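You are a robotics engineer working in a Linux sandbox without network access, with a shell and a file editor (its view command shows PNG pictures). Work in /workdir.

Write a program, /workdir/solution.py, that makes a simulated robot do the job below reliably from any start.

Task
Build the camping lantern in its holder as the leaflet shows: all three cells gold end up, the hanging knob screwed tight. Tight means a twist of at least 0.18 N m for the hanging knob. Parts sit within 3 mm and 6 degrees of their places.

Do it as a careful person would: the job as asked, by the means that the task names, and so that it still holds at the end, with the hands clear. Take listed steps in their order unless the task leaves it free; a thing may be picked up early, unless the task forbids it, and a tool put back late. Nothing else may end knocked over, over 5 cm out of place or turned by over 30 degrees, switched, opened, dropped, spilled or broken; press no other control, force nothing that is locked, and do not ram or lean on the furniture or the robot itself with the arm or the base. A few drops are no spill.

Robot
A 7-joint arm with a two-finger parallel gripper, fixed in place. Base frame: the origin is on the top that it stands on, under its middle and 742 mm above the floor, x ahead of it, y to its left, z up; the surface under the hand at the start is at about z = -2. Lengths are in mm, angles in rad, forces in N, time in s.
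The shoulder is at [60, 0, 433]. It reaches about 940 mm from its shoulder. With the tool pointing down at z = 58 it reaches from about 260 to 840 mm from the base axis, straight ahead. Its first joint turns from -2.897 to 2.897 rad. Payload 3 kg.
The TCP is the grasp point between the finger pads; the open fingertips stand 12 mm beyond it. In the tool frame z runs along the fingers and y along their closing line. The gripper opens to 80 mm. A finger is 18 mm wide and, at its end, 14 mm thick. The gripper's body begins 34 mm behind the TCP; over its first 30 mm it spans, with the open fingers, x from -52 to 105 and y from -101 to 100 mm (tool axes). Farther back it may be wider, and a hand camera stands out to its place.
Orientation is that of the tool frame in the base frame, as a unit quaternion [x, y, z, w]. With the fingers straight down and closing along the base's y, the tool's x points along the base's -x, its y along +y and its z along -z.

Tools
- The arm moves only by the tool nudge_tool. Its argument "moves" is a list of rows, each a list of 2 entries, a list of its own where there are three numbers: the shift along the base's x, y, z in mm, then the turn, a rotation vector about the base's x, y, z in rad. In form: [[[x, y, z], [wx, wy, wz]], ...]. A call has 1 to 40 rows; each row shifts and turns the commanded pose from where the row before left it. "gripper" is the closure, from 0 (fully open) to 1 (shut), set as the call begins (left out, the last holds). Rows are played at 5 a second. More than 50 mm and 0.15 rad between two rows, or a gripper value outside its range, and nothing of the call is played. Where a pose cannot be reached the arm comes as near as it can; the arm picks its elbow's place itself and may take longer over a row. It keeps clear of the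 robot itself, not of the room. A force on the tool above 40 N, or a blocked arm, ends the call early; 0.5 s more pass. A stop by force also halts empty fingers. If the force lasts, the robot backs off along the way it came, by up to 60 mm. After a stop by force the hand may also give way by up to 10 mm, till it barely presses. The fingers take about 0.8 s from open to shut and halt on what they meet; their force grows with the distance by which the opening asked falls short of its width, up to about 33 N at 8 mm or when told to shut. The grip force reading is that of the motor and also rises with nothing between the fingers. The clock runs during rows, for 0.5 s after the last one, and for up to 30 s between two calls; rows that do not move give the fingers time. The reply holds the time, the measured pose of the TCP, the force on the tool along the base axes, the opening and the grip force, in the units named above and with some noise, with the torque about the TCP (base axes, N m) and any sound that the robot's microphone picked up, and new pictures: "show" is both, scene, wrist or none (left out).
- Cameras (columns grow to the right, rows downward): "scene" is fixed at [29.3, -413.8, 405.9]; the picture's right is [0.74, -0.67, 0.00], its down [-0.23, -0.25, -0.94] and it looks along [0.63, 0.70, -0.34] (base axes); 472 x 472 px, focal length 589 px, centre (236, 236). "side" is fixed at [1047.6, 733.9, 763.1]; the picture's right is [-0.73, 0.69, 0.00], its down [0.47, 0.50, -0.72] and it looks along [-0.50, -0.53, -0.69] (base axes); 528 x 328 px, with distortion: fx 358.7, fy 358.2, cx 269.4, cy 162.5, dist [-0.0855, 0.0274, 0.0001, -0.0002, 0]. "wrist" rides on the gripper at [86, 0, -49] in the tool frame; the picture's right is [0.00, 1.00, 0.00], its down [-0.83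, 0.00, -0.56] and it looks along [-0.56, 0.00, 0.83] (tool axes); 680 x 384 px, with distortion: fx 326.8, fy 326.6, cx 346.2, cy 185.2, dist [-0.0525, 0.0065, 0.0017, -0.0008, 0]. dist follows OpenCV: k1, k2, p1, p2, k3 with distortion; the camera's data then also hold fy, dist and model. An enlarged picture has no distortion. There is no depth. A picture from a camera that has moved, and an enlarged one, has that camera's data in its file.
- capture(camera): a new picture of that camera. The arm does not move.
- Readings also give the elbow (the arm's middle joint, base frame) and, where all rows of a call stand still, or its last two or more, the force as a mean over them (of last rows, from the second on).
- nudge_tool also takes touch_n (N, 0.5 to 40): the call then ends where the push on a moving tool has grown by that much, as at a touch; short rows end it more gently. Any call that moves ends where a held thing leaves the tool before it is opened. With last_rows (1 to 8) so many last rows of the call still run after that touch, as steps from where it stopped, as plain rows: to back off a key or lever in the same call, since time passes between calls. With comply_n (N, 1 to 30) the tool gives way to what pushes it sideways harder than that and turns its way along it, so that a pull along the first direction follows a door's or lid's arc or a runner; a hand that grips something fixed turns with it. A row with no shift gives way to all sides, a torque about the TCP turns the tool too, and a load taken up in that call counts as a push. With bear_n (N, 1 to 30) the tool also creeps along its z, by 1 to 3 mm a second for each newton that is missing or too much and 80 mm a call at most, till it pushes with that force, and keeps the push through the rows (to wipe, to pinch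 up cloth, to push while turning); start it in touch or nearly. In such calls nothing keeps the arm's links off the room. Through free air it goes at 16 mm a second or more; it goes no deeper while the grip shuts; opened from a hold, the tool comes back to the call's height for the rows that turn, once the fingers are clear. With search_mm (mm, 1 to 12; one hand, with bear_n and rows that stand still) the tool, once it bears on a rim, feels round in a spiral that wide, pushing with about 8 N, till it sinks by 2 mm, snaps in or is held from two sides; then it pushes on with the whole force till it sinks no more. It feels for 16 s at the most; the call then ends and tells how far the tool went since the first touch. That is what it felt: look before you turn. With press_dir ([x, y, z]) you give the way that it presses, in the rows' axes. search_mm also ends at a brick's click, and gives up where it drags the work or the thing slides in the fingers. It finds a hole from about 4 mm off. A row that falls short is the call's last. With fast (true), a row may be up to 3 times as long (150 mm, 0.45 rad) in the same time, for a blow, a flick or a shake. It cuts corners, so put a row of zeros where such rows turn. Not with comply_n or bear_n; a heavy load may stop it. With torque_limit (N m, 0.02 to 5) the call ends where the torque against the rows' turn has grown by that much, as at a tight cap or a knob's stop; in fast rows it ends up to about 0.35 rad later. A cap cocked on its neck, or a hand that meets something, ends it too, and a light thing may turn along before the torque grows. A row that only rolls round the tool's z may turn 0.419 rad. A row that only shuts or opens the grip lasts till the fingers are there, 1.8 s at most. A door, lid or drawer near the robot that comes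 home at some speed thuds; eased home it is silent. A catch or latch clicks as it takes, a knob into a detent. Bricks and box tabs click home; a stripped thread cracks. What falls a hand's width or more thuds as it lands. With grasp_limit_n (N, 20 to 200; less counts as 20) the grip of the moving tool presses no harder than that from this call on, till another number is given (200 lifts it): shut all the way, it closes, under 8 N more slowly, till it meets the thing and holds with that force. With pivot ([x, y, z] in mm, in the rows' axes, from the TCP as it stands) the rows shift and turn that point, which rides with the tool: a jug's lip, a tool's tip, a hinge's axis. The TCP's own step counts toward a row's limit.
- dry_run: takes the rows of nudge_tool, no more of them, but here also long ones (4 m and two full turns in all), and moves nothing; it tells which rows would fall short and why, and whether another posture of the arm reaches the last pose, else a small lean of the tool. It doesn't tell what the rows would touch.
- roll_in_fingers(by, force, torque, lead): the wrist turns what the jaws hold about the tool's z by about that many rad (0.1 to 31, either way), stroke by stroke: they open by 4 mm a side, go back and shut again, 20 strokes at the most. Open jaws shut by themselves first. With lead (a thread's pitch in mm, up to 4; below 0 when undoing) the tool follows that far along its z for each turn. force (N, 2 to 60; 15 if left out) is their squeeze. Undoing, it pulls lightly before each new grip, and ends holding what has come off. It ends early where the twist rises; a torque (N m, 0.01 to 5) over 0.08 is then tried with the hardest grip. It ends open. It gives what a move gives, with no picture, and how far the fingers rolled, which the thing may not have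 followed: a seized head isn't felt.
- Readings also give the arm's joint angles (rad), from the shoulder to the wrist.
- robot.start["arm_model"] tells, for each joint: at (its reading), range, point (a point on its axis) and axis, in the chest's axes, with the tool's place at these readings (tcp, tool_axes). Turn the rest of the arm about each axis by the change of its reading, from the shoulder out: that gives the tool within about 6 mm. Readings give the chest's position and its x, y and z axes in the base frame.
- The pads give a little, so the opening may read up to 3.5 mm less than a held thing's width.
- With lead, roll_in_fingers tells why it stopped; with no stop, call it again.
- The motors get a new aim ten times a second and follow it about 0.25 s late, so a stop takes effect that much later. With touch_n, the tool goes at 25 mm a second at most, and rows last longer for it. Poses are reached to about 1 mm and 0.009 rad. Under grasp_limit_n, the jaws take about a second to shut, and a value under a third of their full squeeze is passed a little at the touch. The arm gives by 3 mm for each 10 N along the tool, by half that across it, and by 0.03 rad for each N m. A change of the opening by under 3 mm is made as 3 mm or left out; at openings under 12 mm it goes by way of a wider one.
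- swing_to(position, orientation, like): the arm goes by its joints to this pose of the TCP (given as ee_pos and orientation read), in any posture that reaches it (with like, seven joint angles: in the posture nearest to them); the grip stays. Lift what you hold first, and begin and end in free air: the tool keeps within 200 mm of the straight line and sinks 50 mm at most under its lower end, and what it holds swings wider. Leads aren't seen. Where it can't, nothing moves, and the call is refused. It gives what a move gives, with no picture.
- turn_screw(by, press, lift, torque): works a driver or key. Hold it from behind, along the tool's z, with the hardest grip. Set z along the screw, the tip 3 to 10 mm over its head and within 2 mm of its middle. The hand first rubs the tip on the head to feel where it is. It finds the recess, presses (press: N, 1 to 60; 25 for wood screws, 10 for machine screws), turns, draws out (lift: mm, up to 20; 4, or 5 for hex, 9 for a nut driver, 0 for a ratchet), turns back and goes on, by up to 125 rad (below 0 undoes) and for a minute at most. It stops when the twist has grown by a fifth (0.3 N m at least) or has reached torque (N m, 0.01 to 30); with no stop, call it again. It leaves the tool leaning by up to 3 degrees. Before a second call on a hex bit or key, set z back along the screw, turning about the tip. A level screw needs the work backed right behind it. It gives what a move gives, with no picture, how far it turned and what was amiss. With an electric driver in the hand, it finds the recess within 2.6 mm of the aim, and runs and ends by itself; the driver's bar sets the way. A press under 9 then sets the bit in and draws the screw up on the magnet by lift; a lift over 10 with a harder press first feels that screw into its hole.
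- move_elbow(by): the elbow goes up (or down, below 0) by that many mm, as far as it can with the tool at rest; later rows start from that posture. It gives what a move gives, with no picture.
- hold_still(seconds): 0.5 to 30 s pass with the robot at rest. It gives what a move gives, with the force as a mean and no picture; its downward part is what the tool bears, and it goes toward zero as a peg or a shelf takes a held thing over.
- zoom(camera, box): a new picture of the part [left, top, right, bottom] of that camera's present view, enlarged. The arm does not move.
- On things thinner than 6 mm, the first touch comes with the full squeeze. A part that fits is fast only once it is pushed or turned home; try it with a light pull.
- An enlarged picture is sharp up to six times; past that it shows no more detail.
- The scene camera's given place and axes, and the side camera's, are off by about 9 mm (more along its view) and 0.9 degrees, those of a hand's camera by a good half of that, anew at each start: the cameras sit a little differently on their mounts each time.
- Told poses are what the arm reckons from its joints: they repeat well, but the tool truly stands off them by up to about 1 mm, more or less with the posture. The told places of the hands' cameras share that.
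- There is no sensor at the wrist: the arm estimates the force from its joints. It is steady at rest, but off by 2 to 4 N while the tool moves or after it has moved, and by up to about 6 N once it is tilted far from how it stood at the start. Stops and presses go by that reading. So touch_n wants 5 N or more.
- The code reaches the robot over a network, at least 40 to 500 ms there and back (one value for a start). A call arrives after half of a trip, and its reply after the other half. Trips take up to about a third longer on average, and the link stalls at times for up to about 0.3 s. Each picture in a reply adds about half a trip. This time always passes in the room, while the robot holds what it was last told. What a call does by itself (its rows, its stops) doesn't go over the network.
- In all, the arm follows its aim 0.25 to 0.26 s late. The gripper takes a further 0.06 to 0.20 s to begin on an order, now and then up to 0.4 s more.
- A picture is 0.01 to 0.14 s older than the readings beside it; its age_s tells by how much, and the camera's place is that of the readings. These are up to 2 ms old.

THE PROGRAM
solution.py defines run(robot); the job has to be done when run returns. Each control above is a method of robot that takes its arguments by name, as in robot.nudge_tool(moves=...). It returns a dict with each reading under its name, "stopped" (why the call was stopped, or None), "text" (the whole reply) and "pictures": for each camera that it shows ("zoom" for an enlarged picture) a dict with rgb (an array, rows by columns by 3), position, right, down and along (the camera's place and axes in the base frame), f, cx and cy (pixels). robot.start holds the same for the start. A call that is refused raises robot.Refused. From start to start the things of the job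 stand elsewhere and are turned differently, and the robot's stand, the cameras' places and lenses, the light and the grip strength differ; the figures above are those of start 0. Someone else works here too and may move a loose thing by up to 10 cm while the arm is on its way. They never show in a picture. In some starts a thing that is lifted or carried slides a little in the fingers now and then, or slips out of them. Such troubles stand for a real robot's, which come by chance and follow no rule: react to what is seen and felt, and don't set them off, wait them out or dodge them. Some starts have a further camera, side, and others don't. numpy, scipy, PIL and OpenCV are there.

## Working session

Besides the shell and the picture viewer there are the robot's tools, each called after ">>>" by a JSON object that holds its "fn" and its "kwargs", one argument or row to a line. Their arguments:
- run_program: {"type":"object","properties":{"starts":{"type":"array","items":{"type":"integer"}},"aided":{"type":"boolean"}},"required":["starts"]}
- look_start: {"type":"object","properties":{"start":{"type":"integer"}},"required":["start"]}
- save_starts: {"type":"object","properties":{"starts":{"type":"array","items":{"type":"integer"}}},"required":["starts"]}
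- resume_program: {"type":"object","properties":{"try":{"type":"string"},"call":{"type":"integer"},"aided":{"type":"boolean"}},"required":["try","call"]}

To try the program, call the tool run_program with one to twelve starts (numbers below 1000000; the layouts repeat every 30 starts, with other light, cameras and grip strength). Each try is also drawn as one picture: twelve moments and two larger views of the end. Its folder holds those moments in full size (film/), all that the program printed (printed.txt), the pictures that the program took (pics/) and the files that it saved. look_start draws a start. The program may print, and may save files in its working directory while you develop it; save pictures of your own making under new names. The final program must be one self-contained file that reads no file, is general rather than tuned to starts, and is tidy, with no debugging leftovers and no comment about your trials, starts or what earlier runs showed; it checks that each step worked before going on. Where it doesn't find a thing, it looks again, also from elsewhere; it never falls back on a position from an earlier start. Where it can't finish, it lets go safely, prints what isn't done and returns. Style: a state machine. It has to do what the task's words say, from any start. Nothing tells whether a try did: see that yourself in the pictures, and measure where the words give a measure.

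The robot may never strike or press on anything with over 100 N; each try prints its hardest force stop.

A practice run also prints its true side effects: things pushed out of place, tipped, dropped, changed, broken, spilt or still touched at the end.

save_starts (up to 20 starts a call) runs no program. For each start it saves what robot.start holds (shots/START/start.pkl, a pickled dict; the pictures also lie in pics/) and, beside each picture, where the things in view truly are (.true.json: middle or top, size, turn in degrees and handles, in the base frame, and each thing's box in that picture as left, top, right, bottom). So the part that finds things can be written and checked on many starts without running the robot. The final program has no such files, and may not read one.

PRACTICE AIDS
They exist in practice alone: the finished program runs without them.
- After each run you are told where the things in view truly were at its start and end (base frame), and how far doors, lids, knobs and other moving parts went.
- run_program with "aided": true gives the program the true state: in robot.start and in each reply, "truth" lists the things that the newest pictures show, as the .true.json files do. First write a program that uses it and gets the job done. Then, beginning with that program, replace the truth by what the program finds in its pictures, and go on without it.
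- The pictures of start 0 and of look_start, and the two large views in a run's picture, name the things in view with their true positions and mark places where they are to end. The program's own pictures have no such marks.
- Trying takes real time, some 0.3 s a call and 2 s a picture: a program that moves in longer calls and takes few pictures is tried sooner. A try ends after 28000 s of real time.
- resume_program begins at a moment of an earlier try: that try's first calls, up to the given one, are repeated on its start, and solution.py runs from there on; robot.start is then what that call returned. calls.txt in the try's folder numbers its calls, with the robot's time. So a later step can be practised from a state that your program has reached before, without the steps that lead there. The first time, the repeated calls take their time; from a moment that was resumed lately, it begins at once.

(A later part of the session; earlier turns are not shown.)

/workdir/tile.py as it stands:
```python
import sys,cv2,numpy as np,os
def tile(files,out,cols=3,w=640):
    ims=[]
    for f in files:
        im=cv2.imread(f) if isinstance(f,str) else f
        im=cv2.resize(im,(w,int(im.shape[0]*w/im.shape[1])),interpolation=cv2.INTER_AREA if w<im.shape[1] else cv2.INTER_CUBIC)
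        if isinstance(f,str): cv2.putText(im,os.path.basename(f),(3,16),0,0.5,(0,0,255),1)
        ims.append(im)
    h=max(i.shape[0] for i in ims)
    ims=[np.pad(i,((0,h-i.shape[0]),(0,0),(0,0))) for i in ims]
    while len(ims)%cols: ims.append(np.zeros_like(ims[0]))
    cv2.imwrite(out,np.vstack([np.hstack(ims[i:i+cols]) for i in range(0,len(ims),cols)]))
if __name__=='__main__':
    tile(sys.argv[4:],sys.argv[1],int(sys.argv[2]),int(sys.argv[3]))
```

```bash
cd /workdir && for s in 1 2; do echo == $s; grep -v '^   #' runs/012_start$s/log.txt | cut -c1-190; done
```

```text
== 1
STATE find_holder
  see 4 lantern base [533.02 133.01   3.62] d(fwd,left,up) [ 3.02 -1.98  3.62] tilt [0. 0.] m1.00 w1.00 s1.00
  calview 0.99
  calview 0.98
  calview 1.0
  calview 0.97
  calview 0.99
CAL [-1.55 -6.17  7.38] [-4.3  10.55 -6.85] [528.35 135.58  -4.28] 0.99
STATE find_leaflet
STATE survey
  see 42 cell [674.52  43.05  -4.28] d(fwd,left,up) [-0.41  0.15  0.  ] tilt [0. 0.] m0.73 w0.03 s1.00
FOUND cell [674.52  43.05  -4.28]
  see 43 cell [621.45  53.33  -4.28] d(fwd,left,up) [-0.17  0.02  0.  ] tilt [0. 0.] m0.62 w0.00 s1.00
FOUND cell [621.45  53.33  -4.28]
  see 44 cell [632.1  253.14  -4.28] d(fwd,left,up) [-0.21  0.12  0.  ] tilt [0. 0.] m0.62 w0.16 s1.00
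FOUND cell [632.1  253.14  -4.28]
  see 45 globe [494.66 266.68  -4.28] d(fwd,left,up) [-0.9  0.9  0. ] tilt [0. 0.] m0.88 w0.65 s1.00
FOUND globe [494.66 266.68  -4.28]
  see 46 hanging knob [381.31 235.04  -4.28] d(fwd,left,up) [-0.35 -0.39  0.  ] tilt [0. 0.] m0.99 w0.98 s1.00
FOUND hanging knob [381.31 235.04  -4.28]
  see 49 lamp deck [820.21 171.86  -4.28] d(fwd,left,up) [ 0.12 -0.19  0.  ] tilt [0. 0.] m1.00 w1.00 s1.00
FOUND lamp deck [820.21 171.86  -4.28]
  see 55 hood [228.88 268.68  -4.28] d(fwd,left,up) [-0.29 -0.12  0.  ] tilt [0. 0.] m1.00 w1.00 s1.00
FOUND hood [228.88 268.68  -4.28]
STATE choose
CHOOSE cell [(0.2, 0), (2.8, 0), (0.2, 0)] [(2.9, 0), (3.3, 0), (2.3, 0)]
STATE inspect
STATE grip
GRIP cell [631.99 253.06  -4.28] [3.14 0.7 ] 0.27 [ 0.32  1.37  0.04  0.84  0.18  1.6  -2.85]
  see 78 cell [630.71 252.68  -4.28] d(fwd,left,up) [1.27 0.38 0.  ] tilt [0. 0.] m0.72 w0.18 s1.00
  hold steady 0.59 slid 0.73
  see 82 cell [630.72 252.89  -3.2 ] d(fwd,left,up) [ 0.22 -0.3   0.87] tilt [-5.19  0.48] m0.73 w0.00 s0.67
STATE carry
FIT cell inf 0 None
STATE set_down
SETDOWN cell [613.35 282.8   -4.28] 0.03
  hold steady 0.70 slid 0.75
  see 87 cell [612.65 282.39  96.26] d(fwd,left,up) [ 0.11 -0.01  0.  ] tilt [-0.06 -0.12] m0.70 w0.00 s0.67
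STATE choose
CHOOSE cell [(0.2, 0), (2.7, 0), (0.1, 0)] [(3.1, 0), (3.3, 0), (2.3, 0)]
STATE inspect
STATE grip
GRIP cell [615.1  282.41  -4.28] [3.14 0.7 ] 0.17 [ 0.37  1.33  0.04  0.92  0.21  1.56 -2.83]
  see 101 cell [614.04 282.19  -4.28] d(fwd,left,up) [1.06 0.22 0.  ] tilt [0. 0.] m0.87 w0.73 s1.00
  hold steady 0.60 slid 0.75
  see 105 cell [613.19 281.67  -3.76] d(fwd,left,up) [0.68 0.33 0.61] tilt [-4.77  0.44] m0.75 w0.00 s0.68
STATE carry
FIT cell inf 0 None
STATE set_down
SETDOWN cell [613.35 282.8   -4.28] 0.03
  hold steady 0.71 slid 0.73
  see 110 cell [613.4  282.05  95.73] d(fwd,left,up) [0.2 0.  0. ] tilt [-0.15 -0.09] m0.71 w0.00 s0.68
STATE choose
CHOOSE cell [(0.2, 0), (2.7, 0), (0.1, 0)] [(3.1, 0), (3.3, 0), (2.3, 0)]
STATE inspect
STATE grip
GRIP cell [614.79 282.53  -4.28] [3.14 0.7 ] 0.17 [ 0.37  1.33  0.04  0.92  0.21  1.56 -2.83]
  see 124 cell [613.6  282.64  -4.28] d(fwd,left,up) [ 1.18 -0.11  0.  ] tilt [0. 0.] m0.93 w0.94 s1.00
  hold steady 0.62 slid 0.76
  see 128 cell [612.94 282.46  -3.58] d(fwd,left,up) [0.46 0.08 0.63] tilt [-4.84 -0.11] m0.76 w0.00 s0.68
STATE carry
FIT cell inf 0 None
STATE set_down
SETDOWN cell [613.35 282.8   -4.28] 0.03
  hold steady 0.70 slid 0.72
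  see 133 cell [613.47 282.31  95.89] d(fwd,left,up) [0.09 0.   0.  ] tilt [-0.1  0. ] m0.70 w0.00 s0.68
STATE choose
CHOOSE cell [(0.2, 0), (2.7, 0), (0.1, 0)] [(3.2, 0), (3.3, 0), (2.3, 0)]
STATE inspect
STATE grip
GRIP cell [614.61 283.36  -4.28] [3.14 0.7 ] 0.17 [ 0.37  1.33  0.04  0.92  0.21  1.56 -2.83]
  see 147 cell [613.47 282.93  -4.28] d(fwd,left,up) [1.13 0.42 0.  ] tilt [0. 0.] m0.90 w0.88 s1.00
  hold steady 0.67 slid 0.76
  see 151 cell [614.48 282.87  -4.19] d(fwd,left,up) [-1.21  0.07 -0.  ] tilt [-0.1   0.04] m0.67 w0.00 s0.69
STATE carry
FIT cell 3.54 0 [ 0.26  0.63 -0.04  2.35  2.4   0.58 -2.93]
  hold steady 0.68 slid 0.76
  see 157 cell [510.03 125.17 195.62] d(fwd,left,up) [ 0.31  0.21 -0.  ] tilt [0.01 0.04] m0.68 w0.00 s0.68
STATE insert
  hold steady 0.69 slid 0.69
  see 160 cell [510.34 125.62  64.35] d(fwd,left,up) [ 0.18 -0.04  0.  ] tilt [-0.01  0.04] m0.69 w0.00 s0.69
  err [ 0.36  0.22 48.63]
  err [ 0.56  0.24 39.4 ]
  DOWN cell [0.16 0.64 2.9 ]
STATE release
  see 165 cell [509.62 125.18  16.23] d(fwd,left,up) [-0.41  0.11  0.52] tilt [0. 0.] m0.45 w0.00 s1.00
STATE choose
CHOOSE cell [(0.4, 0), (3.3, 0)] [(3.1, 0), (2.4, 0)]
STATE inspect
STATE grip
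GRIP cell [674.08  43.09  -4.28] [2.88 0.7 ] 0.28 [-0.01  1.32  0.03  0.92  0.15  1.58 -2.92]
  see 176 cell [673.27  43.69  -4.28] d(fwd,left,up) [ 0.94 -0.37  0.  ] tilt [0. 0.] m0.91 w0.88 s1.00
  hold steady 0.55 slid 0.65
  see 180 cell [673.6   43.65  -4.17] d(fwd,left,up) [-0.22  0.18 -0.  ] tilt [-0.06  0.08] m0.55 w0.00 s0.69
STATE carry
FIT cell 2.93 0 [ 0.38  0.82  0.1   1.89 -0.63  1.07 -3.44]
  hold steady 0.65 slid 0.75
  see 185 cell [528.41 156.57 195.28] d(fwd,left,up) [-0.27  0.08  0.  ] tilt [0.03 0.07] m0.65 w0.00 s0.70
STATE insert
  hold steady 0.71 slid 0.75
  see 188 cell [528.92 156.38  63.72] d(fwd,left,up) [-0.02  0.03 -0.  ] tilt [0.01 0.1 ] m0.71 w0.00 s0.69
  err [ 0.19 -0.19 48.  ]
  err [ 0.   -0.38 39.6 ]
  DOWN cell [0.4  0.02 2.9 ]
STATE release
  see 193 cell [529.15 156.66  16.28] d(fwd,left,up) [-0.22  0.37  0.56] tilt [0. 0.] m0.40 w0.00 s1.00
STATE choose
CHOOSE cell [(0.1, 0)] [(4.3, 0)]
STATE inspect
STATE grip
GRIP cell [621.2   53.25  -4.28] [2.88 0.7 ] 0.14 [ 0.01  1.1   0.03  1.35  0.16  1.36 -2.94]
  see 204 cell [620.19  53.85  -4.28] d(fwd,left,up) [ 1.13 -0.32  0.  ] tilt [0. 0.] m0.86 w0.82 s1.00
  hold steady 0.64 slid 0.71
  see 208 cell [620.36  54.    -4.52] d(fwd,left,up) [-0.14 -0.19 -0.  ] tilt [-0.05 -0.01] m0.64 w0.00 s0.70
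STATE carry
FIT cell 2.74 0 [ 0.07  0.85  0.05  1.83  0.41  1.08 -2.8 ]
  hold steady 0.65 slid 0.72
  see 213 cell [545.98 124.83 195.91] d(fwd,left,up) [ 0.28 -0.31  0.  ] tilt [-0.01  0.13] m0.65 w0.00 s0.70
STATE insert
  hold steady 0.63 slid 0.71
  see 216 cell [546.51 124.69  64.7 ] d(fwd,left,up) [-0.46  0.21 -0.  ] tilt [-0.06  0.11] m0.63 w0.00 s0.70
  err [ 0.16 -0.06 48.99]
  err [ 0.03 -0.34 39.4 ]
  DOWN cell [-0.69 -0.2   2.7 ]
STATE release
  see 221 cell [546.01 124.48  16.18] d(fwd,left,up) [0.15 0.41 0.47] tilt [0. 0.] m0.43 w0.00 s1.00
STATE choose
CHOOSE lamp deck [(0.1, 0)] [(0.0, 0)]
STATE inspect
STATE grip
GRIP lamp deck [820.04 171.78  -4.28] [2.62 0.  ] 0.08 [ 0.22  1.3   0.01  0.86 -0.01  0.98 -2.39]
  see 231 lamp deck [819.66 171.94  -4.28] d(fwd,left,up) [0.41 0.06 0.  ] tilt [0. 0.] m0.94 w0.95 s1.00
  hold steady 0.89 slid 0.97
  see 235 lamp deck [820.19 171.84  -4.15] d(fwd,left,up) [-0.48 -0.25 -0.  ] tilt [-0.1  -0.04] m0.89 w0.27 s0.89
STATE carry
FIT lamp deck 0.06 0 [ 0.28  0.42  0.01  2.41 -0.    0.3  -2.33]
  hold steady 0.90 slid 0.98
  see 241 lamp deck [528.03 135.28 195.44] d(fwd,left,up) [ 0.07 -0.06 -0.  ] tilt [0.11 0.02] m0.90 w0.97 s0.88
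STATE insert
  err [ -0.28  -0.64 137.1 ]
  err [  0.02  -0.34 125.5 ]
  DOWN lamp deck [ 0.35 -0.09  0.1 ]
STATE release
  see 248 lamp deck [528.71 136.52  50.18] d(fwd,left,up) [ 0.17 -1.    0.47] tilt [0. 0.] m0.69 w0.06 s0.93
STATE choose
STATE survey
== 2
STATE find_holder
  see 4 lantern base [111.21 535.25   5.34] d(fwd,left,up) [ 1.03 -0.68  5.34] tilt [0. 0.] m1.00 w0.98 s1.00
  calview 0.99
  calview 0.99
  calview 0.99
  calview 0.96
  calview 1.0
CAL [-0.9   2.    8.82] [-2.33 -2.87 10.88] [114.76 535.99  -4.8 ] 0.88
STATE find_leaflet
STATE survey
  see 40 cell [337.12 745.49  -4.8 ] d(fwd,left,up) [ 0.16 -0.4   0.  ] tilt [0. 0.] m0.83 w0.62 s1.00
FOUND cell [337.12 745.49  -4.8 ]
  see 41 cell [246.85 650.92  -4.8 ] d(fwd,left,up) [-0.24 -0.07  0.  ] tilt [0. 0.] m0.75 w0.28 s1.00
FOUND cell [246.85 650.92  -4.8 ]
  see 42 cell [194.85 681.15  -4.8 ] d(fwd,left,up) [ 0.23 -0.13  0.  ] tilt [0. 0.] m0.76 w0.28 s1.00
FOUND cell [194.85 681.15  -4.8 ]
  see 43 diffuser tube [125.88 697.44  -4.8 ] d(fwd,left,up) [ 0.63 -0.02  0.  ] tilt [0. 0.] m1.00 w1.00 s1.00
FOUND diffuser tube [125.88 697.44  -4.8 ]
  see 44 globe [243.36 456.04  -4.8 ] d(fwd,left,up) [-0.43 -0.51  0.  ] tilt [0. 0.] m0.92 w0.80 s1.00
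FOUND globe [243.36 456.04  -4.8 ]
  see 45 hood [ 71.09 365.78  -4.8 ] d(fwd,left,up) [-0.18  0.04  0.  ] tilt [0. 0.] m1.00 w1.00 s1.00
FOUND hood [ 71.09 365.78  -4.8 ]
  see 46 hanging knob [-33.58 508.15  -4.8 ] d(fwd,left,up) [-0.42 -0.02  0.  ] tilt [0. 0.] m0.91 w0.81 s1.00
FOUND hanging knob [-33.58 508.15  -4.8 ]
  see 49 lamp deck [158.65 834.18  -4.8 ] d(fwd,left,up) [-0.28 -0.19  0.  ] tilt [0. 0.] m1.00 w1.00 s1.00
FOUND lamp deck [158.65 834.18  -4.8 ]
STATE choose
CHOOSE cell [(0.4, 0), (0.4, 0), (3.2, 0)] [(3.6, 0), (2.4, 0), (2.8, 0)]
STATE inspect
STATE grip
GRIP cell [246.94 651.05  -4.8 ] [2.36 0.7 ] 0.48 [ 1.05  1.03  0.2   1.61  1.13  0.54 -2.24]
  see 59 cell [246.04 652.37  -4.8 ] d(fwd,left,up) [ 1.57 -0.29  0.  ] tilt [0. 0.] m0.83 w0.40 s1.00
  hold steady 0.62 slid 0.64
  see 63 cell [246.07 651.48  -3.95] d(fwd,left,up) [-0.71  0.96 -0.  ] tilt [-0.2 -0.1] m0.62 w0.00 s0.69
STATE carry
FIT cell 3.85 0 [ 1.55  0.69 -0.08  2.19  2.61  0.48 -2.87]
  hold steady 0.73 slid 0.72
  see 68 cell [110.84 515.22 194.97] d(fwd,left,up) [-0.47  0.15 -0.  ] tilt [-0.27 -0.15] m0.73 w0.00 s0.69
STATE insert
  hold steady 0.59 slid 0.60
  see 71 cell [111.38 515.21  64.17] d(fwd,left,up) [ 0.08 -0.05  0.  ] tilt [-0.27 -0.17] m0.59 w0.00 s0.69
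  err [ 0.25 -0.09 48.97]
  err [ 0.21  0.34 39.71]
  DOWN cell [-0.22  0.15  2.61]
STATE release
  see 76 cell [111.05 515.07  15.84] d(fwd,left,up) [-0.21  0.13  0.64] tilt [0. 0.] m0.55 w0.03 s0.86
STATE choose
CHOOSE cell [(0.3, 0), (0.3, 0)] [(2.5, 0), (3.0, 0)]
STATE inspect
STATE grip
GRIP cell [194.61 681.02  -4.8 ] [2.88 0.7 ] 0.24 [ 1.12  1.16  0.15  1.32  0.73  0.91 -2.22]
  see 88 cell [195.08 684.75  -4.8 ] d(fwd,left,up) [ 0.51 -3.73  0.  ] tilt [0. 0.] m0.02 w0.00 s1.00
STATE inspect
STATE choose
CHOOSE cell [(0.3, 0)] [(2.5, 0), (2.9, 0)]
STATE inspect
  see 97 cell [234.22 727.83  -4.8 ] d(fwd,left,up) [-0.14  0.04  0.  ] tilt [0. 0.] m0.73 w0.38 s1.00
FOUND cell [234.22 727.83  -4.8 ]
STATE choose
CHOOSE cell [(0.3, 0), (0.9, 0)] [(2.5, 0), (2.8, 0)]
STATE inspect
STATE grip
GRIP cell [337.55 745.74  -4.8 ] [2.09 0.7 ] 0.29 [ 1.04  1.33  0.19  1.07  0.87  0.54 -1.76]
  see 106 cell [337.03 747.68  -4.8 ] d(fwd,left,up) [ 1.94 -0.52  0.  ] tilt [0. 0.] m0.81 w0.52 s1.00
  hold steady 0.64 slid 0.67
  see 110 cell [336.52 746.96  -4.47] d(fwd,left,up) [-0.83  0.98 -0.  ] tilt [-0.23 -0.07] m0.64 w0.00 s0.69
STATE carry
FIT cell 3.02 0 [ 1.52  0.98  0.11  1.55 -0.44  1.28 -3.4 ]
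  hold steady 0.73 slid 0.72
  see 116 cell [ 98.62 549.08 195.08] d(fwd,left,up) [-0.28  0.14 -0.  ] tilt [-0.09  0.25] m0.73 w0.00 s0.69
STATE insert
  hold steady 0.69 slid 0.72
  see 119 cell [ 98.2  548.82  64.07] d(fwd,left,up) [-0.06 -0.2   0.  ] tilt [-0.09  0.28] m0.69 w0.00 s0.69
  err [-0.47 -0.66 48.87]
  err [-0.78 -0.18 39.1 ]
  DOWN cell [ 0.65  0.29 31.59]
  SEARCH cell [1.28 1.18 2.51]
STATE release
  see 125 cell [ 99.85 550.74  15.89] d(fwd,left,up) [-0.38  1.68  0.69] tilt [0. 0.] m0.49 w0.06 s0.83
STATE choose
CHOOSE cell [(0.3, 0)] [(3.2, 0)]
STATE inspect
STATE grip
GRIP cell [234.29 727.55  -4.8 ] [2.62 0.7 ] 0.22 [ 1.11  1.27  0.16  1.14  0.78  0.82 -2.03]
  see 136 cell [233.49 728.38  -4.8 ] d(fwd,left,up) [ 1.1  -0.32  0.  ] tilt [0. 0.] m0.86 w0.20 s1.00
  hold steady 0.61 slid 0.69
  see 140 cell [233.72 728.14  -4.4 ] d(fwd,left,up) [-0.55  0.48 -0.  ] tilt [-0.29  0.02] m0.61 w0.00 s0.71
STATE carry
FIT cell 3.04 0 [ 1.2   0.89  0.09  1.75  0.55  1.03 -2.64]
  hold steady 0.73 slid 0.74
  see 145 cell [134.83 543.79 195.35] d(fwd,left,up) [-0.54 -0.15 -0.  ] tilt [-0.15  0.02] m0.73 w0.00 s0.70
STATE insert
  hold steady 0.74 slid 0.73
  see 148 cell [134.08 543.13  64.37] d(fwd,left,up) [-0.23  0.19 -0.  ] tilt [-0.16  0.05] m0.74 w0.00 s0.71
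  err [-0.41 -0.05 49.17]
  err [ 0.32  0.16 39.6 ]
  DOWN cell [ 0.22 -0.14  2.3 ]
STATE release
  see 153 cell [134.87 543.56  16.53] d(fwd,left,up) [-0.48 -0.22  1.33] tilt [0. 0.] m0.50 w0.06 s0.86
STATE choose
CHOOSE lamp deck [(4.7, 0)] [(0.0, 0)]
STATE inspect
STATE grip
GRIP lamp deck [159.23 833.76  -4.8 ] [-2.09 -0.45] 4.62 [ 1.5   1.35 -0.06  0.9  -0.27  0.5  -2.48]
  see 162 lamp deck [160.16 833.49  -4.8 ] d(fwd,left,up) [-0.24  0.94  0.  ] tilt [0. 0.] m0.92 w0.54 s1.00
  hold steady 0.83 slid 0.83
  see 166 lamp deck [160.29 833.24  -4.62] d(fwd,left,up) [-0.55  0.42 -0.  ] tilt [-0.29  0.  ] m0.83 w0.56 s0.73
STATE set_down
SETDOWN lamp deck [-58.44 635.99  -4.8 ] 0.11
  hold steady 0.82 slid 0.83
  see 172 lamp deck [-59.02 636.21  95.62] d(fwd,left,up) [0.12 0.04 0.  ] tilt [-0.23 -0.12] m0.82 w0.52 s0.73
STATE choose
CHOOSE lamp deck [(0.0, 0)] [(0.0, 0)]
STATE inspect
STATE grip
GRIP lamp deck [-62.02 633.06  -4.8 ] [1.05 0.  ] 0.04 [ 1.75  0.85  0.01  1.77 -0.01  0.53  0.72]
  see 184 lamp deck [-61.63 633.45  -4.8 ] d(fwd,left,up) [ 0.53 -0.14  0.  ] tilt [0. 0.] m0.94 w0.87 s1.00
  hold steady 0.85 slid 0.98
  see 188 lamp deck [-62.34 633.42  -4.7 ] d(fwd,left,up) [-0.88  0.64  0.12] tilt [0.5  0.03] m0.98 w0.95 s0.95
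STATE carry
FIT lamp deck 0.01 0 [ 1.47  0.51 -0.01  2.24 -0.01  0.38  0.7 ]
  hold steady 0.93 slid 0.93
  see 193 lamp deck [115.26 536.46 194.87] d(fwd,left,up) [0.09 0.02 0.  ] tilt [-0.08  0.03] m0.93 w0.80 s0.95
STATE insert
  err [  0.07   0.07 137.02]
  err [  0.07  -0.03 125.92]
  DOWN lamp deck [0.47 1.27 0.42]
STATE release
  see 200 lamp deck [114.99 536.56  49.04] d(fwd,left,up) [ 0.56  0.24 -0.16] tilt [0. 0.] m0.68 w0.00 s0.95
STATE choose
CHOOSE diffuser tube [(0.1, 0)] [(0.0, 0)]
STATE inspect
STATE grip
GRIP diffuser tube [125.88 697.46  -4.8 ] [0.79 0.  ] 0.06 [ 1.48  1.03 -0.    1.46  0.01  0.65  0.69]
  see 209 diffuser tube [126.4 698.1  -4.8] d(fwd,left,up) [0.82 0.08 0.  ] tilt [0. 0.] m0.99 w0.98 s1.00
  hold steady 0.75 slid 0.93
  see 213 diffuser tube [126.22 698.    -4.52] d(fwd,left,up) [-0.67  0.3   0.32] tilt [1.33 0.59] m0.93 w0.83 s0.78
STATE carry
FIT diffuser tube 0.02 0 [ 1.47  0.51  0.    2.25 -0.02  0.36  0.7 ]
  hold steady 0.95 slid 0.95
  see 218 diffuser tube [115.12 536.06 195.17] d(fwd,left,up) [-0.08  0.03  0.  ] tilt [ 0.02 -0.05] m0.95 w0.91 s0.78
STATE insert
  hold steady 0.95 slid 0.95
  see 221 diffuser tube [114.61 536.15 153.27] d(fwd,left,up) [-0.01 -0.01 -0.  ] tilt [ 0.02 -0.06] m0.95 w0.92 s0.78
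  err [-0.15  0.16 82.07]
  err [-0.3   0.09 73.03]
  DOWN diffuser tube [-0.1   0.49  0.33]
STATE release
  see 226 diffuser tube [114.92 535.76  71.49] d(fwd,left,up) [-0.05 -0.27  0.29] tilt [0. 0.] m0.71 w0.24 s0.88
STATE choose
CHOOSE globe [(0.1, 0)] [(0.0, 0)]
STATE inspect
STATE grip
GRIP globe [243.76 456.91  -4.8 ] [-0.  0.] 0.17 [ 1.22  0.65 -0.02  2.32  0.06  0.17  1.15]
  see 235 globe [244.41 456.8   -4.8 ] d(fwd,left,up) [ 0.65 -0.12  0.  ] tilt [0. 0.] m0.95 w0.79 s1.00
  hold steady 0.96 slid 0.99
  see 239 globe [244.67 457.08  -4.84] d(fwd,left,up) [ 0.24  0.72 -0.  ] tilt [-0.06  0.06] m0.96 w0.95 s0.57
STATE carry
FIT globe 0.0 0 [ 1.47  0.51  0.    2.24 -0.01  0.39  1.21]
  hold steady 0.95 slid 0.96
  see 244 globe [115.19 535.26 195.3 ] d(fwd,left,up) [0.11 0.05 0.  ] tilt [-0.22  0.08] m0.95 w0.90 s0.56
STATE insert
  hold steady 0.83 slid 0.84
  see 247 globe [114.82 535.48  91.66] d(fwd,left,up) [-0.11 -0.01 -0.  ] tilt [-0.19  0.05] m0.83 w0.77 s0.56
  err [ 0.05 -0.52 20.46]
  err [-0.28 -0.33 11.4 ]
  DOWN globe [-0.08  0.37 -0.1 ]
STATE release
  see 252 globe [114.79 536.03  70.89] d(fwd,left,up) [ 0.04  0.03 -0.31] tilt [0. 0.] m0.61 w0.13 s1.00
STATE choose
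CHOOSE hood [(0.4, 0)] [(0.0, 0)]
STATE inspect
STATE grip
GRIP hood [ 71.59 365.82  -4.8 ] [0.79 0.  ] 0.45 [ 1.54  0.72  0.02  2.61  0.05 -0.19  0.71]
  see 261 hood [ 72.24 366.91  -4.8 ] d(fwd,left,up) [1.22 0.31 0.  ] tilt [0. 0.] m0.97 w0.90 s1.00
  hold steady 0.96 slid 0.92
  see 265 hood [ 71.71 367.35  -4.67] d(fwd,left,up) [-0.21  1.12  0.  ] tilt [-0.05 -0.14] m0.96 w0.92 s0.77
STATE carry
FIT hood 0.01 0 [ 1.47  0.45 -0.    2.25 -0.    0.44  0.68]
  hold steady 0.97 slid 0.97
  see 270 hood [115.06 535.76 195.2 ] d(fwd,left,up) [-0.03  0.   -0.  ] tilt [-0.16 -0.12] m0.97 w0.95 s0.77
STATE insert
  err [-0.06  0.1  45.3 ]
  err [-0.2   0.08 33.6 ]
  DOWN hood [0.1  0.78 0.  ]
STATE release
  see 276 hood [115.22 536.66 141.35] d(fwd,left,up) [0.8  0.16 0.16] tilt [0. 0.] m0.77 w0.31 s0.95
STATE choose
CHOOSE hanging knob [(0.2, 0)] [(0.1, 0)]
STATE inspect
STATE grip
GRIP hanging knob [-33.07 508.07  -4.8 ] [0.52 0.  ] 0.19 [ 1.78  0.83 -0.01  2.16  0.07  0.15  1.18]
  see 285 hanging knob [-32.14 508.61  -4.8 ] d(fwd,left,up) [1.07 0.01 0.  ] tilt [0. 0.] m0.96 w0.93 s1.00
  hold steady 0.83 slid 0.80
  see 289 hanging knob [-32.01 509.44  -4.67] d(fwd,left,up) [ 0.39  1.17 -0.  ] tilt [ 0.01 -0.  ] m0.83 w0.88 s0.61
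STATE carry
FIT hanging knob 0.19 0 [ 1.43  0.42  0.04  2.25 -0.03  0.48 -1.78]
  hold steady 0.86 slid 1.00
  see 296 hanging knob [114.43 536.2  196.47] d(fwd,left,up) [-0.18 -0.25  0.27] tilt [-1.64  0.61] m1.00 w1.00 s0.61
STATE carry
FIT hanging knob 0.0 0 [ 1.47  0.42 -0.    2.25 -0.05  0.48 -1.75]
  hold steady 1.00 slid 1.00
  see 300 hanging knob [114.08 536.13 196.21] d(fwd,left,up) [0.01 0.01 0.  ] tilt [-0.26 -0.06] m1.00 w1.00 s0.61
STATE insert
  err [-0.25 -0.03 25.67]
  err [-0.05 -0.13 14.07]
  DOWN hanging knob [ 0.32 -0.1   6.17]
STATE screw
STATE release
  see 309 hanging knob [115.74 536.72 161.31] d(fwd,left,up) [1.2  0.23 0.12] tilt [0. 0.] m0.90 w0.89 s1.00
```

```bash
cd /workdir && python3 tile.py /tmp/a.png 3 620 runs/012_start1/m078.jpg runs/012_start1/m082.jpg runs/012_start1/m157.jpg runs/012_start2/m063.jpg runs/012_start2/m068.jpg runs/012_start2/m076.jpg
```

```text
(no output)
```

View /tmp/a.png

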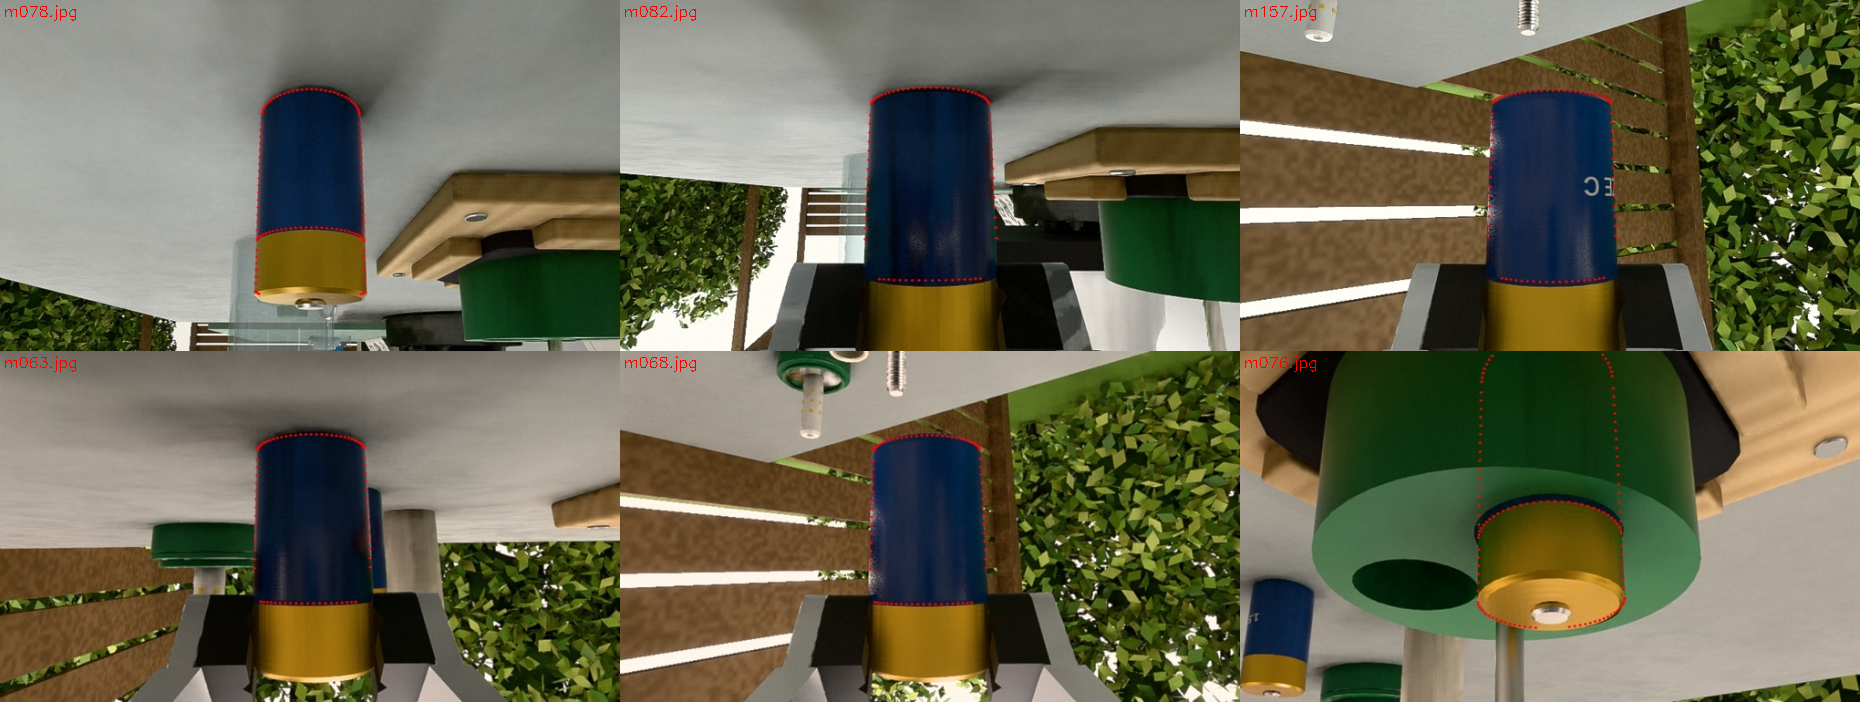

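```bash
cd /workdir && grep -n -A14 -B8 'left the tool' runs/012_start3/log.txt | cut -c1-330 | head -70; cat runs/012_start3/printed.txt; grep -il 'left the tool\|thud' runs/*/log.txt runs/*/printed.txt
```

```text
468-   #364 nudge 5  t564 [125.7 327.  145.5] F [ 2.3 -4.   0.2] g 48.0 
469-   #365 nudge 13 {'touch_n': 10} t568 [125.9 326.4  84.5] F [ 0.1 -4.2  0.2] g 48.0 
470-  see 366 cell [122.06 324.01  -0.93] d(fwd,left,up) [0.2  0.35 0.  ] tilt [0. 0.] m0.97 w0.94 s1.00
471-   #367 nudge 3 {'touch_n': 8} t569 [125.6 326.2  70.4] F [ 0.1 -3.6  2.8] g 48.0 
472-   #368 nudge 7 {'touch_n': 8} t571 [125.2 326.5  46.2] F [ 0.7 -4.5  2.4] g 48.0 
473-   #369 nudge 2 {'gripper': 1.0} t572 [125.2 326.5  46.1] F [ 0.5 -4.3  2.4] g 25.1 
474-  hold steady 0.60 slid 0.74
475-  see 370 cell [120.8  323.35  -0.64] d(fwd,left,up) [ 1.19 -0.34  0.12] tilt [-4.29 -0.41] m0.74 w0.00 s0.71
476:   #371 nudge 5  t574 [125.3 326.  146.3] F [ 0.5 -3.7 -2.3] g 0.0 stopped in row 5: the held thing left the tool
477:TROUBLE a move ended early (stopped in row 5: the held thing left the tool; the commanded pose is now the measured one)
478-STATE recover
479-   #372 nudge 2 {'gripper': 0.58125} t576 [125.4 326.1 146.1] F [ 0.8 -3.3 -1.8] g 34.1 
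480-   #373 nudge 5  t577 [125.1 325.  320.4] F [ 0.4 -4.3 -0.9] g 34.1 
481-STATE survey
482-   #374 nudge 2 {'gripper': 0.0} t579 [125.2 325.2 319.9] F [ 0.1 -4.3 -0.6] g 80.0 
483-   #375 swing 0  t580 [ 98.4 413.8 359.4] F [ 1.3 -3.3 -1.2] g 80.0 
484-   #376 swing 0  t582 [ 71.6 501.8 400.2] F [ 1.1  1.4 -3.2] g 80.0 
485-  see 378 cell [115.37 379.59  -0.93] d(fwd,left,up) [-1.15  0.06  0.  ] tilt [0. 0.] m0.76 w0.34 s1.00
486-FOUND cell [115.37 379.59  -0.93]
487-STATE choose
488-CHOOSE cell [(2.2, 0), (0.5, 0), (0.2, 0)] [(2.5, 0), (2.5, 0), (3.7, 0)]
489-STATE inspect
490-   #379 nudge 2 {'gripper': 0.0} t585 [ 71.8 501.8 400.3] F [ 1.   1.5 -3.3] g 80.0 
491-   #380 swing 0  t587 [ 77.1 471.3 373.9] F [-1.  -0.2 -0.3] g 80.0 
--
558-   #429 nudge 5  t671 [199.2 425.1 145.1] F [ 0.6 -2.1 -1.6] g 48.0 
559-   #430 nudge 13 {'touch_n': 10} t674 [199.2 425.4  84.1] F [-1.8 -3.5 -0.8] g 48.0 
560-  see 431 cell [194.77 426.11  -0.93] d(fwd,left,up) [0.5  0.35 0.  ] tilt [0. 0.] m0.96 w1.00 s1.00
561-   #432 nudge 3 {'touch_n': 8} t675 [199.  425.3  70.7] F [-0.9 -0.9 -0.2] g 48.0 
562-   #433 nudge 7 {'touch_n': 8} t678 [198.6 424.8  46. ] F [-1.  -2.1 -1.7] g 48.0 
563-   #434 nudge 2 {'gripper': 1.0} t679 [198.7 424.7  46. ] F [-0.9 -2.5 -1.6] g 25.1 
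564-  hold steady 0.55 slid 0.73
565-  see 435 cell [192.02 426.45  -1.39] d(fwd,left,up) [ 2.8   0.42 -0.62] tilt [-3.33 -0.89] m0.73 w0.00 s0.72
566:   #436 nudge 5  t681 [198.4 424.2 128.2] F [-1.1 -4.4 -2. ] g 0.0 stopped in row 5: the held thing left the tool
567:TROUBLE a move ended early (stopped in row 5: the held thing left the tool; the commanded pose is now the measured one)
568-   #437 nudge 2 {'gripper': 0.58125} t682 [198.6 424.2 128.5] F [-0.6 -4.  -1.2] g 34.1 
569-   #438 nudge 5  t684 [198.4 423.6 319.8] F [-1.1 -2.  -1.8] g 34.1 
grip: a move ended early (stopped in row 5: the held thing left the tool; the commanded pose is now the measured one)
carry: a move ended early (None)
grip: a move ended early (stopped in row 5: the held thing left the tool; the commanded pose is now the measured one)
Not done: cell, cell, cell, lamp deck, diffuser tube, globe, hood, hanging knob
runs/012_start3/log.txt
runs/012_start3/printed.txt
```

```bash
cd /workdir && grep -h -B3 -A3 REFUSED runs/012_start9/log.txt | cut -c1-300 | head -30; grep -c REFUSED runs/012*/log.txt; grep -h REFUSED runs/0*/log.txt | sed 's/.*REFUSED//' | sed 's/[0-9.]\+/N/g' | sort | uniq -c
```

```text
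   #66 swing 0  t82 [145.9 696.2 315.7] F [ 0.   0.5 -1.8] g 25.1 
   #67 swing 0  t84 [154.  640.7 315.2] F [ 0.   1.  -1.1] g 25.1 
   #68 swing 0  t86 [161.9 586.2 315.8] F [ 1.7  1.4 -0.7] g 25.1 
   #69 swing_to REFUSED it found no way there; nothing moved
   #70 nudge 15  t89 [166.1 550.8 315.2] F [ 1.   0.8 -1.5] g 25.1 out of reach, approached as far as the arm can: row 10 (row 10: joint 7 at its end (1 is at the shoulder); short by 2.0 mm and 0.052 rad)
TROUBLE a move ended early (None)
STATE recover
--
STATE carry
FIT cell 4.03 0 [ 1.57  0.74 -0.14  2.1  -1.79  0.49 -3.57]
   #96 nudge 5  t135 [ 17.  438.2 316.2] F [ 0.3  0.8 -0.8] g 25.1 
   #97 swing_to REFUSED it found no way there; nothing moved
   #98 nudge 12  t138 [107.7 492.6 316. ] F [-0.7  1.  -0.6] g 25.1 out of reach, approached as far as the arm can: row 8 (row 8: joint 7 at its end (1 is at the shoulder); short by 13.0 mm and 0.122 rad)
TROUBLE a move ended early (None)
STATE recover
--
STATE carry
FIT cell 3.93 0 [ 1.57  0.74 -0.14  2.1  -1.79  0.49 -3.58]
   #124 nudge 5  t186 [ 17.2 438.8 316.1] F [-0.1  0.1 -2.2] g 25.2 
   #125 swing_to REFUSED it found no way there; nothing moved
   #126 nudge 12  t189 [106.  493.2 315.7] F [ 0.2  0.5 -2. ] g 25.2 out of reach, approached as far as the arm can: row 8 (row 8: joint 7 at its end (1 is at the shoulder); short by 13.0 mm and 0.122 rad)
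TROUBLE a move ended early (None)
SETDOWN cell [ 18.94 435.63  -4.4 ] 0.32
runs/012_start1/log.txt:0
runs/012_start2/log.txt:0
runs/012_start3/log.txt:1
runs/012_start9/log.txt:3
      5  it found no way there; nothing moved
```

```bash
cd /workdir && ls runs/012_start3/film runs/012_start3/pics | tail -50; grep -v '^   #' runs/012_start3/log.txt | cut -c1-170 | head -32;  sed -n 484,556p runs/012_start3/log.txt | cut -c1-200
```

```text
370_zoom.json
370_zoom.png
373_zoom.json
373_zoom.png
380_zoom.json
380_zoom.png
385_zoom.json
385_zoom.png
386_zoom.json
386_zoom.png
390_zoom.json
390_zoom.png
397_zoom.json
397_zoom.png
402_zoom.json
402_zoom.png
403_zoom.json
403_zoom.png
406_zoom.json
406_zoom.png
414_zoom.json
414_zoom.png
418_zoom.json
418_zoom.png
425_zoom.json
425_zoom.png
426_zoom.json
426_zoom.png
432_zoom.json
432_zoom.png
438_zoom.json
438_zoom.png
443_zoom.json
443_zoom.png
444_zoom.json
444_zoom.png
447_zoom.json
447_zoom.png
455_zoom.json
455_zoom.png
459_zoom.json
459_zoom.png
467_zoom.json
467_zoom.png
476_zoom.json
476_zoom.png
482_zoom.json
482_zoom.png
486_zoom.json
486_zoom.png
STATE find_holder
  see 3 lantern base [ 68.74 553.83  -3.23] d(fwd,left,up) [-1.71  0.06 -3.23] tilt [0. 0.] m1.00 w1.00 s1.00
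  calview 0.95
  calview 0.99
  calview 0.97
  calview 0.99
  calview 0.98
CAL [-4.5  -2.77 -4.67] [  0.63 -13.98  -4.73] [ 73.67 544.78  -0.93] 0.98
STATE find_leaflet
STATE survey
  see 39 cell [121.42 324.01  -0.93] d(fwd,left,up) [-1.23 -0.3   0.  ] tilt [0. 0.] m0.77 w0.38 s1.00
FOUND cell [121.42 324.01  -0.93]
  see 40 cell [ 26.52 430.68  -0.93] d(fwd,left,up) [-0.55 -0.02  0.  ] tilt [0. 0.] m0.68 w0.16 s1.00
FOUND cell [ 26.52 430.68  -0.93]
  see 41 cell [212.62 531.93  -0.93] d(fwd,left,up) [-0.62 -0.27  0.  ] tilt [0. 0.] m0.71 w0.24 s1.00
FOUND cell [212.62 531.93  -0.93]
  see 42 diffuser tube [242.83 641.22  -0.93] d(fwd,left,up) [ 0.34 -1.42  0.  ] tilt [0. 0.] m0.99 w0.98 s1.00
FOUND diffuser tube [242.83 641.22  -0.93]
  see 43 globe [  1.38 332.12  -0.93] d(fwd,left,up) [-1.38  0.06  0.  ] tilt [0. 0.] m0.86 w0.57 s1.00
FOUND globe [  1.38 332.12  -0.93]
  see 44 hood [-17.92 705.47  -0.93] d(fwd,left,up) [-0.25 -0.27  0.  ] tilt [0. 0.] m1.00 w1.00 s1.00
FOUND hood [-17.92 705.47  -0.93]
  see 45 hanging knob [217.69 795.44  -0.93] d(fwd,left,up) [-0.53  0.25  0.  ] tilt [0. 0.] m0.94 w0.90 s1.00
FOUND hanging knob [217.69 795.44  -0.93]
  see 52 lamp deck [-150.45  330.21   -0.93] d(fwd,left,up) [-0.38 -0.36  0.  ] tilt [0. 0.] m0.98 w0.95 s1.00
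FOUND lamp deck [-150.45  330.21   -0.93]
STATE choose
CHOOSE cell [(0.3, 0), (2.3, 0), (0.7, 0)] [(2.7, 0), (2.6, 0), (4.0, 0)]
STATE inspect
STATE grip
GRIP cell [122.19 324.34  -0.93] [-2.62  0.7 ] 0.32 [ 1.1   0.65  0.1   2.41  0.54  0.74 -2.99]
  see 62 cell [122.06 323.76  -0.93] d(fwd,left,up) [0.4  0.44 0.  ] tilt [0. 0.] m0.98 w1.00 s1.00
   #376 swing 0  t582 [ 71.6 501.8 400.2] F [ 1.1  1.4 -3.2] g 80.0 
  see 378 cell [115.37 379.59  -0.93] d(fwd,left,up) [-1.15  0.06  0.  ] tilt [0. 0.] m0.76 w0.34 s1.00
FOUND cell [115.37 379.59  -0.93]
STATE choose
CHOOSE cell [(2.2, 0), (0.5, 0), (0.2, 0)] [(2.5, 0), (2.5, 0), (3.7, 0)]
STATE inspect
   #379 nudge 2 {'gripper': 0.0} t585 [ 71.8 501.8 400.3] F [ 1.   1.5 -3.3] g 80.0 
   #380 swing 0  t587 [ 77.1 471.3 373.9] F [-1.  -0.2 -0.3] g 80.0 
   #381 swing 0  t590 [ 81.3 440.7 347.4] F [ 0.5 -1.3 -0.6] g 80.0 
   #382 swing 0  t592 [ 85.1 410.  320.3] F [ 2.7 -1.4  1. ] g 80.0 
STATE grip
GRIP cell [115.72 379.57  -0.93] [-2.88  0.7 ] 0.35 [ 1.1   0.69  0.13  2.32  0.75  0.73 -2.9 ]
   #384 nudge 2 {'gripper': 0.40625} t594 [ 85.1 410.1 320.4] F [ 2.7 -1.3  1. ] g 48.0 
   #385 swing 0  t596 [102.8 395.6 320.2] F [ 1.1 -1.8  0.2] g 48.0 
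   #386 swing 0  t598 [119.5 381.  318.8] F [ 0.3 -4.1 -0.7] g 48.0 
   #387 nudge 5  t600 [119.3 380.4 144.9] F [ 0.6 -5.6  0.5] g 48.0 
   #388 nudge 13 {'touch_n': 10} t603 [119.3 380.3  84.5] F [ 1.1 -3.4  1.1] g 48.0 
  see 389 cell [115.72 379.57  -0.93] d(fwd,left,up) [0. 0. 0.] tilt [0. 0.] m0.00 w0.00 s1.00
STATE inspect
   #390 nudge 2 {'gripper': 0.0} t605 [119.4 380.2  84.6] F [ 1.  -3.4  0.9] g 80.0 
   #391 nudge 6  t607 [119.2 379.5 319.4] F [-0.3 -3.8 -1.6] g 80.0 
   #392 swing 0  t609 [102.4 394.9 319.7] F [ 3.3 -4.8  1.2] g 80.0 
   #393 swing 0  t611 [ 85.5 410.  320.6] F [ 0.7 -4.   0.7] g 80.0 
  see 395 cell [160.73 339.19  -0.93] d(fwd,left,up) [-0.29 -0.05  0.  ] tilt [0. 0.] m0.63 w0.00 s1.00
FOUND cell [160.73 339.19  -0.93]
STATE choose
CHOOSE cell [(2.3, 0), (0.6, 0), (0.2, 0)] [(2.6, 0), (2.6, 0), (3.9, 0)]
STATE inspect
   #396 nudge 2 {'gripper': 0.0} t614 [ 85.6 410.  320.5] F [ 0.7 -4.1  0.6] g 80.0 
   #397 swing 0  t616 [161.8 382.2 320.5] F [ 1.8 -4.4  1.7] g 80.0 
STATE grip
GRIP cell [160.62 339.38  -0.93] [-2.09  0.7 ] 0.25 [ 1.18  0.7   0.05  2.25  0.11  0.89 -3.06]
   #399 nudge 2 {'gripper': 0.40625} t618 [161.8 382.2 320.4] F [ 2.2 -4.5  1.9] g 48.0 
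   #400 swing 0  t620 [161.8 369.4 319.7] F [ 1.1 -5.1  0.4] g 48.0 
   #401 swing 0  t622 [162.1 356.2 319.6] F [ 0.2 -4.3  0.2] g 48.0 
   #402 swing 0  t624 [162.7 343.  319.6] F [ 2.6 -5.   0.5] g 48.0 
   #403 nudge 5  t626 [162.4 343.  144.7] F [ 1.9 -4.7  0.6] g 48.0 
   #404 nudge 13 {'touch_n': 10} t629 [162.7 342.7  84.5] F [ 1.3 -5.7  1.7] g 48.0 
  see 405 cell [160.6  338.72  -0.93] d(fwd,left,up) [0.58 0.32 0.  ] tilt [0. 0.] m0.97 w0.94 s1.00
   #406 nudge 3 {'touch_n': 8} t630 [162.5 342.   70.4] F [-0.3 -4.5  1.9] g 48.0 
   #407 nudge 7 {'touch_n': 8} t632 [162.6 341.8  45.9] F [ 3.1 -4.8  1.8] g 48.0 
   #408 nudge 2 {'gripper': 1.0} t634 [162.7 341.8  46. ] F [ 3.3 -4.9  1.8] g 25.1 
  hold steady 0.53 slid 0.68
  see 409 cell [160.02 337.09  -0.99] d(fwd,left,up) [ 1.81  0.32 -0.11] tilt [-4.16 -1.14] m0.68 w0.00 s0.71
   #410 nudge 5  t636 [162.8 341.8 145.8] F [ 3.  -4.9 -2.8] g 25.1 
STATE carry
FIT cell 5.85 0 [ 1.75  0.71 -0.16  2.14 -2.02  0.36 -3.57]
   #411 nudge 5  t638 [162.4 341.6 319.5] F [ 2.  -5.7 -1.7] g 25.1 
   #412 swing 0  t639 [111.8 433.8 319.1] F [ 0.7 -2.9 -1.5] g 25.1 
   #413 swing_to REFUSED it found no way there; nothing moved
   #414 nudge 16  t642 [ 92.2 468.2 318.9] F [ 2.3 -2.3 -0.5] g 25.1 out of reach, approached as far as the arm can: row 7 (row 7: joint 7 at its end (1 is at the shoulder); short by 7.0 mm and 0.122 
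TROUBLE a move ended early (None)
STATE recover
STATE set_down
SETDOWN cell [193.88 424.57  -0.93] 0.39
   #415 swing 0  t644 [196.1 425.4 319.1] F [ 1.3 -5.9 -2.9] g 25.1 
   #416 nudge 5  t646 [195.9 425.6 146.6] F [ 1.  -5.  -2.4] g 25.1 
  hold steady 0.62 slid 0.65
  see 417 cell [194.06 424.74  99.35] d(fwd,left,up) [-0.27  0.03 -0.  ] tilt [-0.12 -0.15] m0.62 w0.00 s0.71
   #418 nudge 19 {'touch_n': 8} t650 [196.1 425.8  54.9] F [ 1.1 -4.1  0.9] g 25.1 
   #419 nudge 8 {'touch_n': 6} t652 [196.1 426.   47.4] F [ 2.6 -5.   0.4] g 25.1 stopped in row 6: touch
   #420 nudge 2 {'gripper': 0.40625} t654 [196.1 425.9  47.4] F [ 2.5 -5.1  0.4] g 47.1 
   #421 nudge 7  t656 [196.2 425.3 319.3] F [ 3.6 -6.5  0.7] g 47.1 
STATE choose
CHOOSE cell [(2.2, 0), (1.3, 0), (0.4, 0)] [(2.5, 0), (2.4, 0), (3.8, 0)]
STATE inspect
   #422 nudge 2 {'gripper': 0.0} t658 [196.3 425.4 318.9] F [ 3.6 -6.5  0.5] g 80.0 
   #423 swing 0  t661 [180.  440.5 319.7] F [ 2.7 -4.2  0.1] g 80.0 
   #424 swing 0  t663 [164.5 456.3 320.2] F [ 2.4 -2.4  1.5] g 80.0 
STATE grip
GRIP cell [195.34 426.32  -0.93] [2.88 0.7 ] 0.53 [ 0.95  0.72  0.14  2.22  1.04  0.69 -2.8 ]
   #426 nudge 2 {'gripper': 0.40625} t665 [164.7 456.2 320. ] F [ 2.3 -2.4  1.5] g 48.0 
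   #427 swing 0  t667 [181.3 440.8 320.1] F [ 0.2 -4.  -0.9] g 48.0 
```

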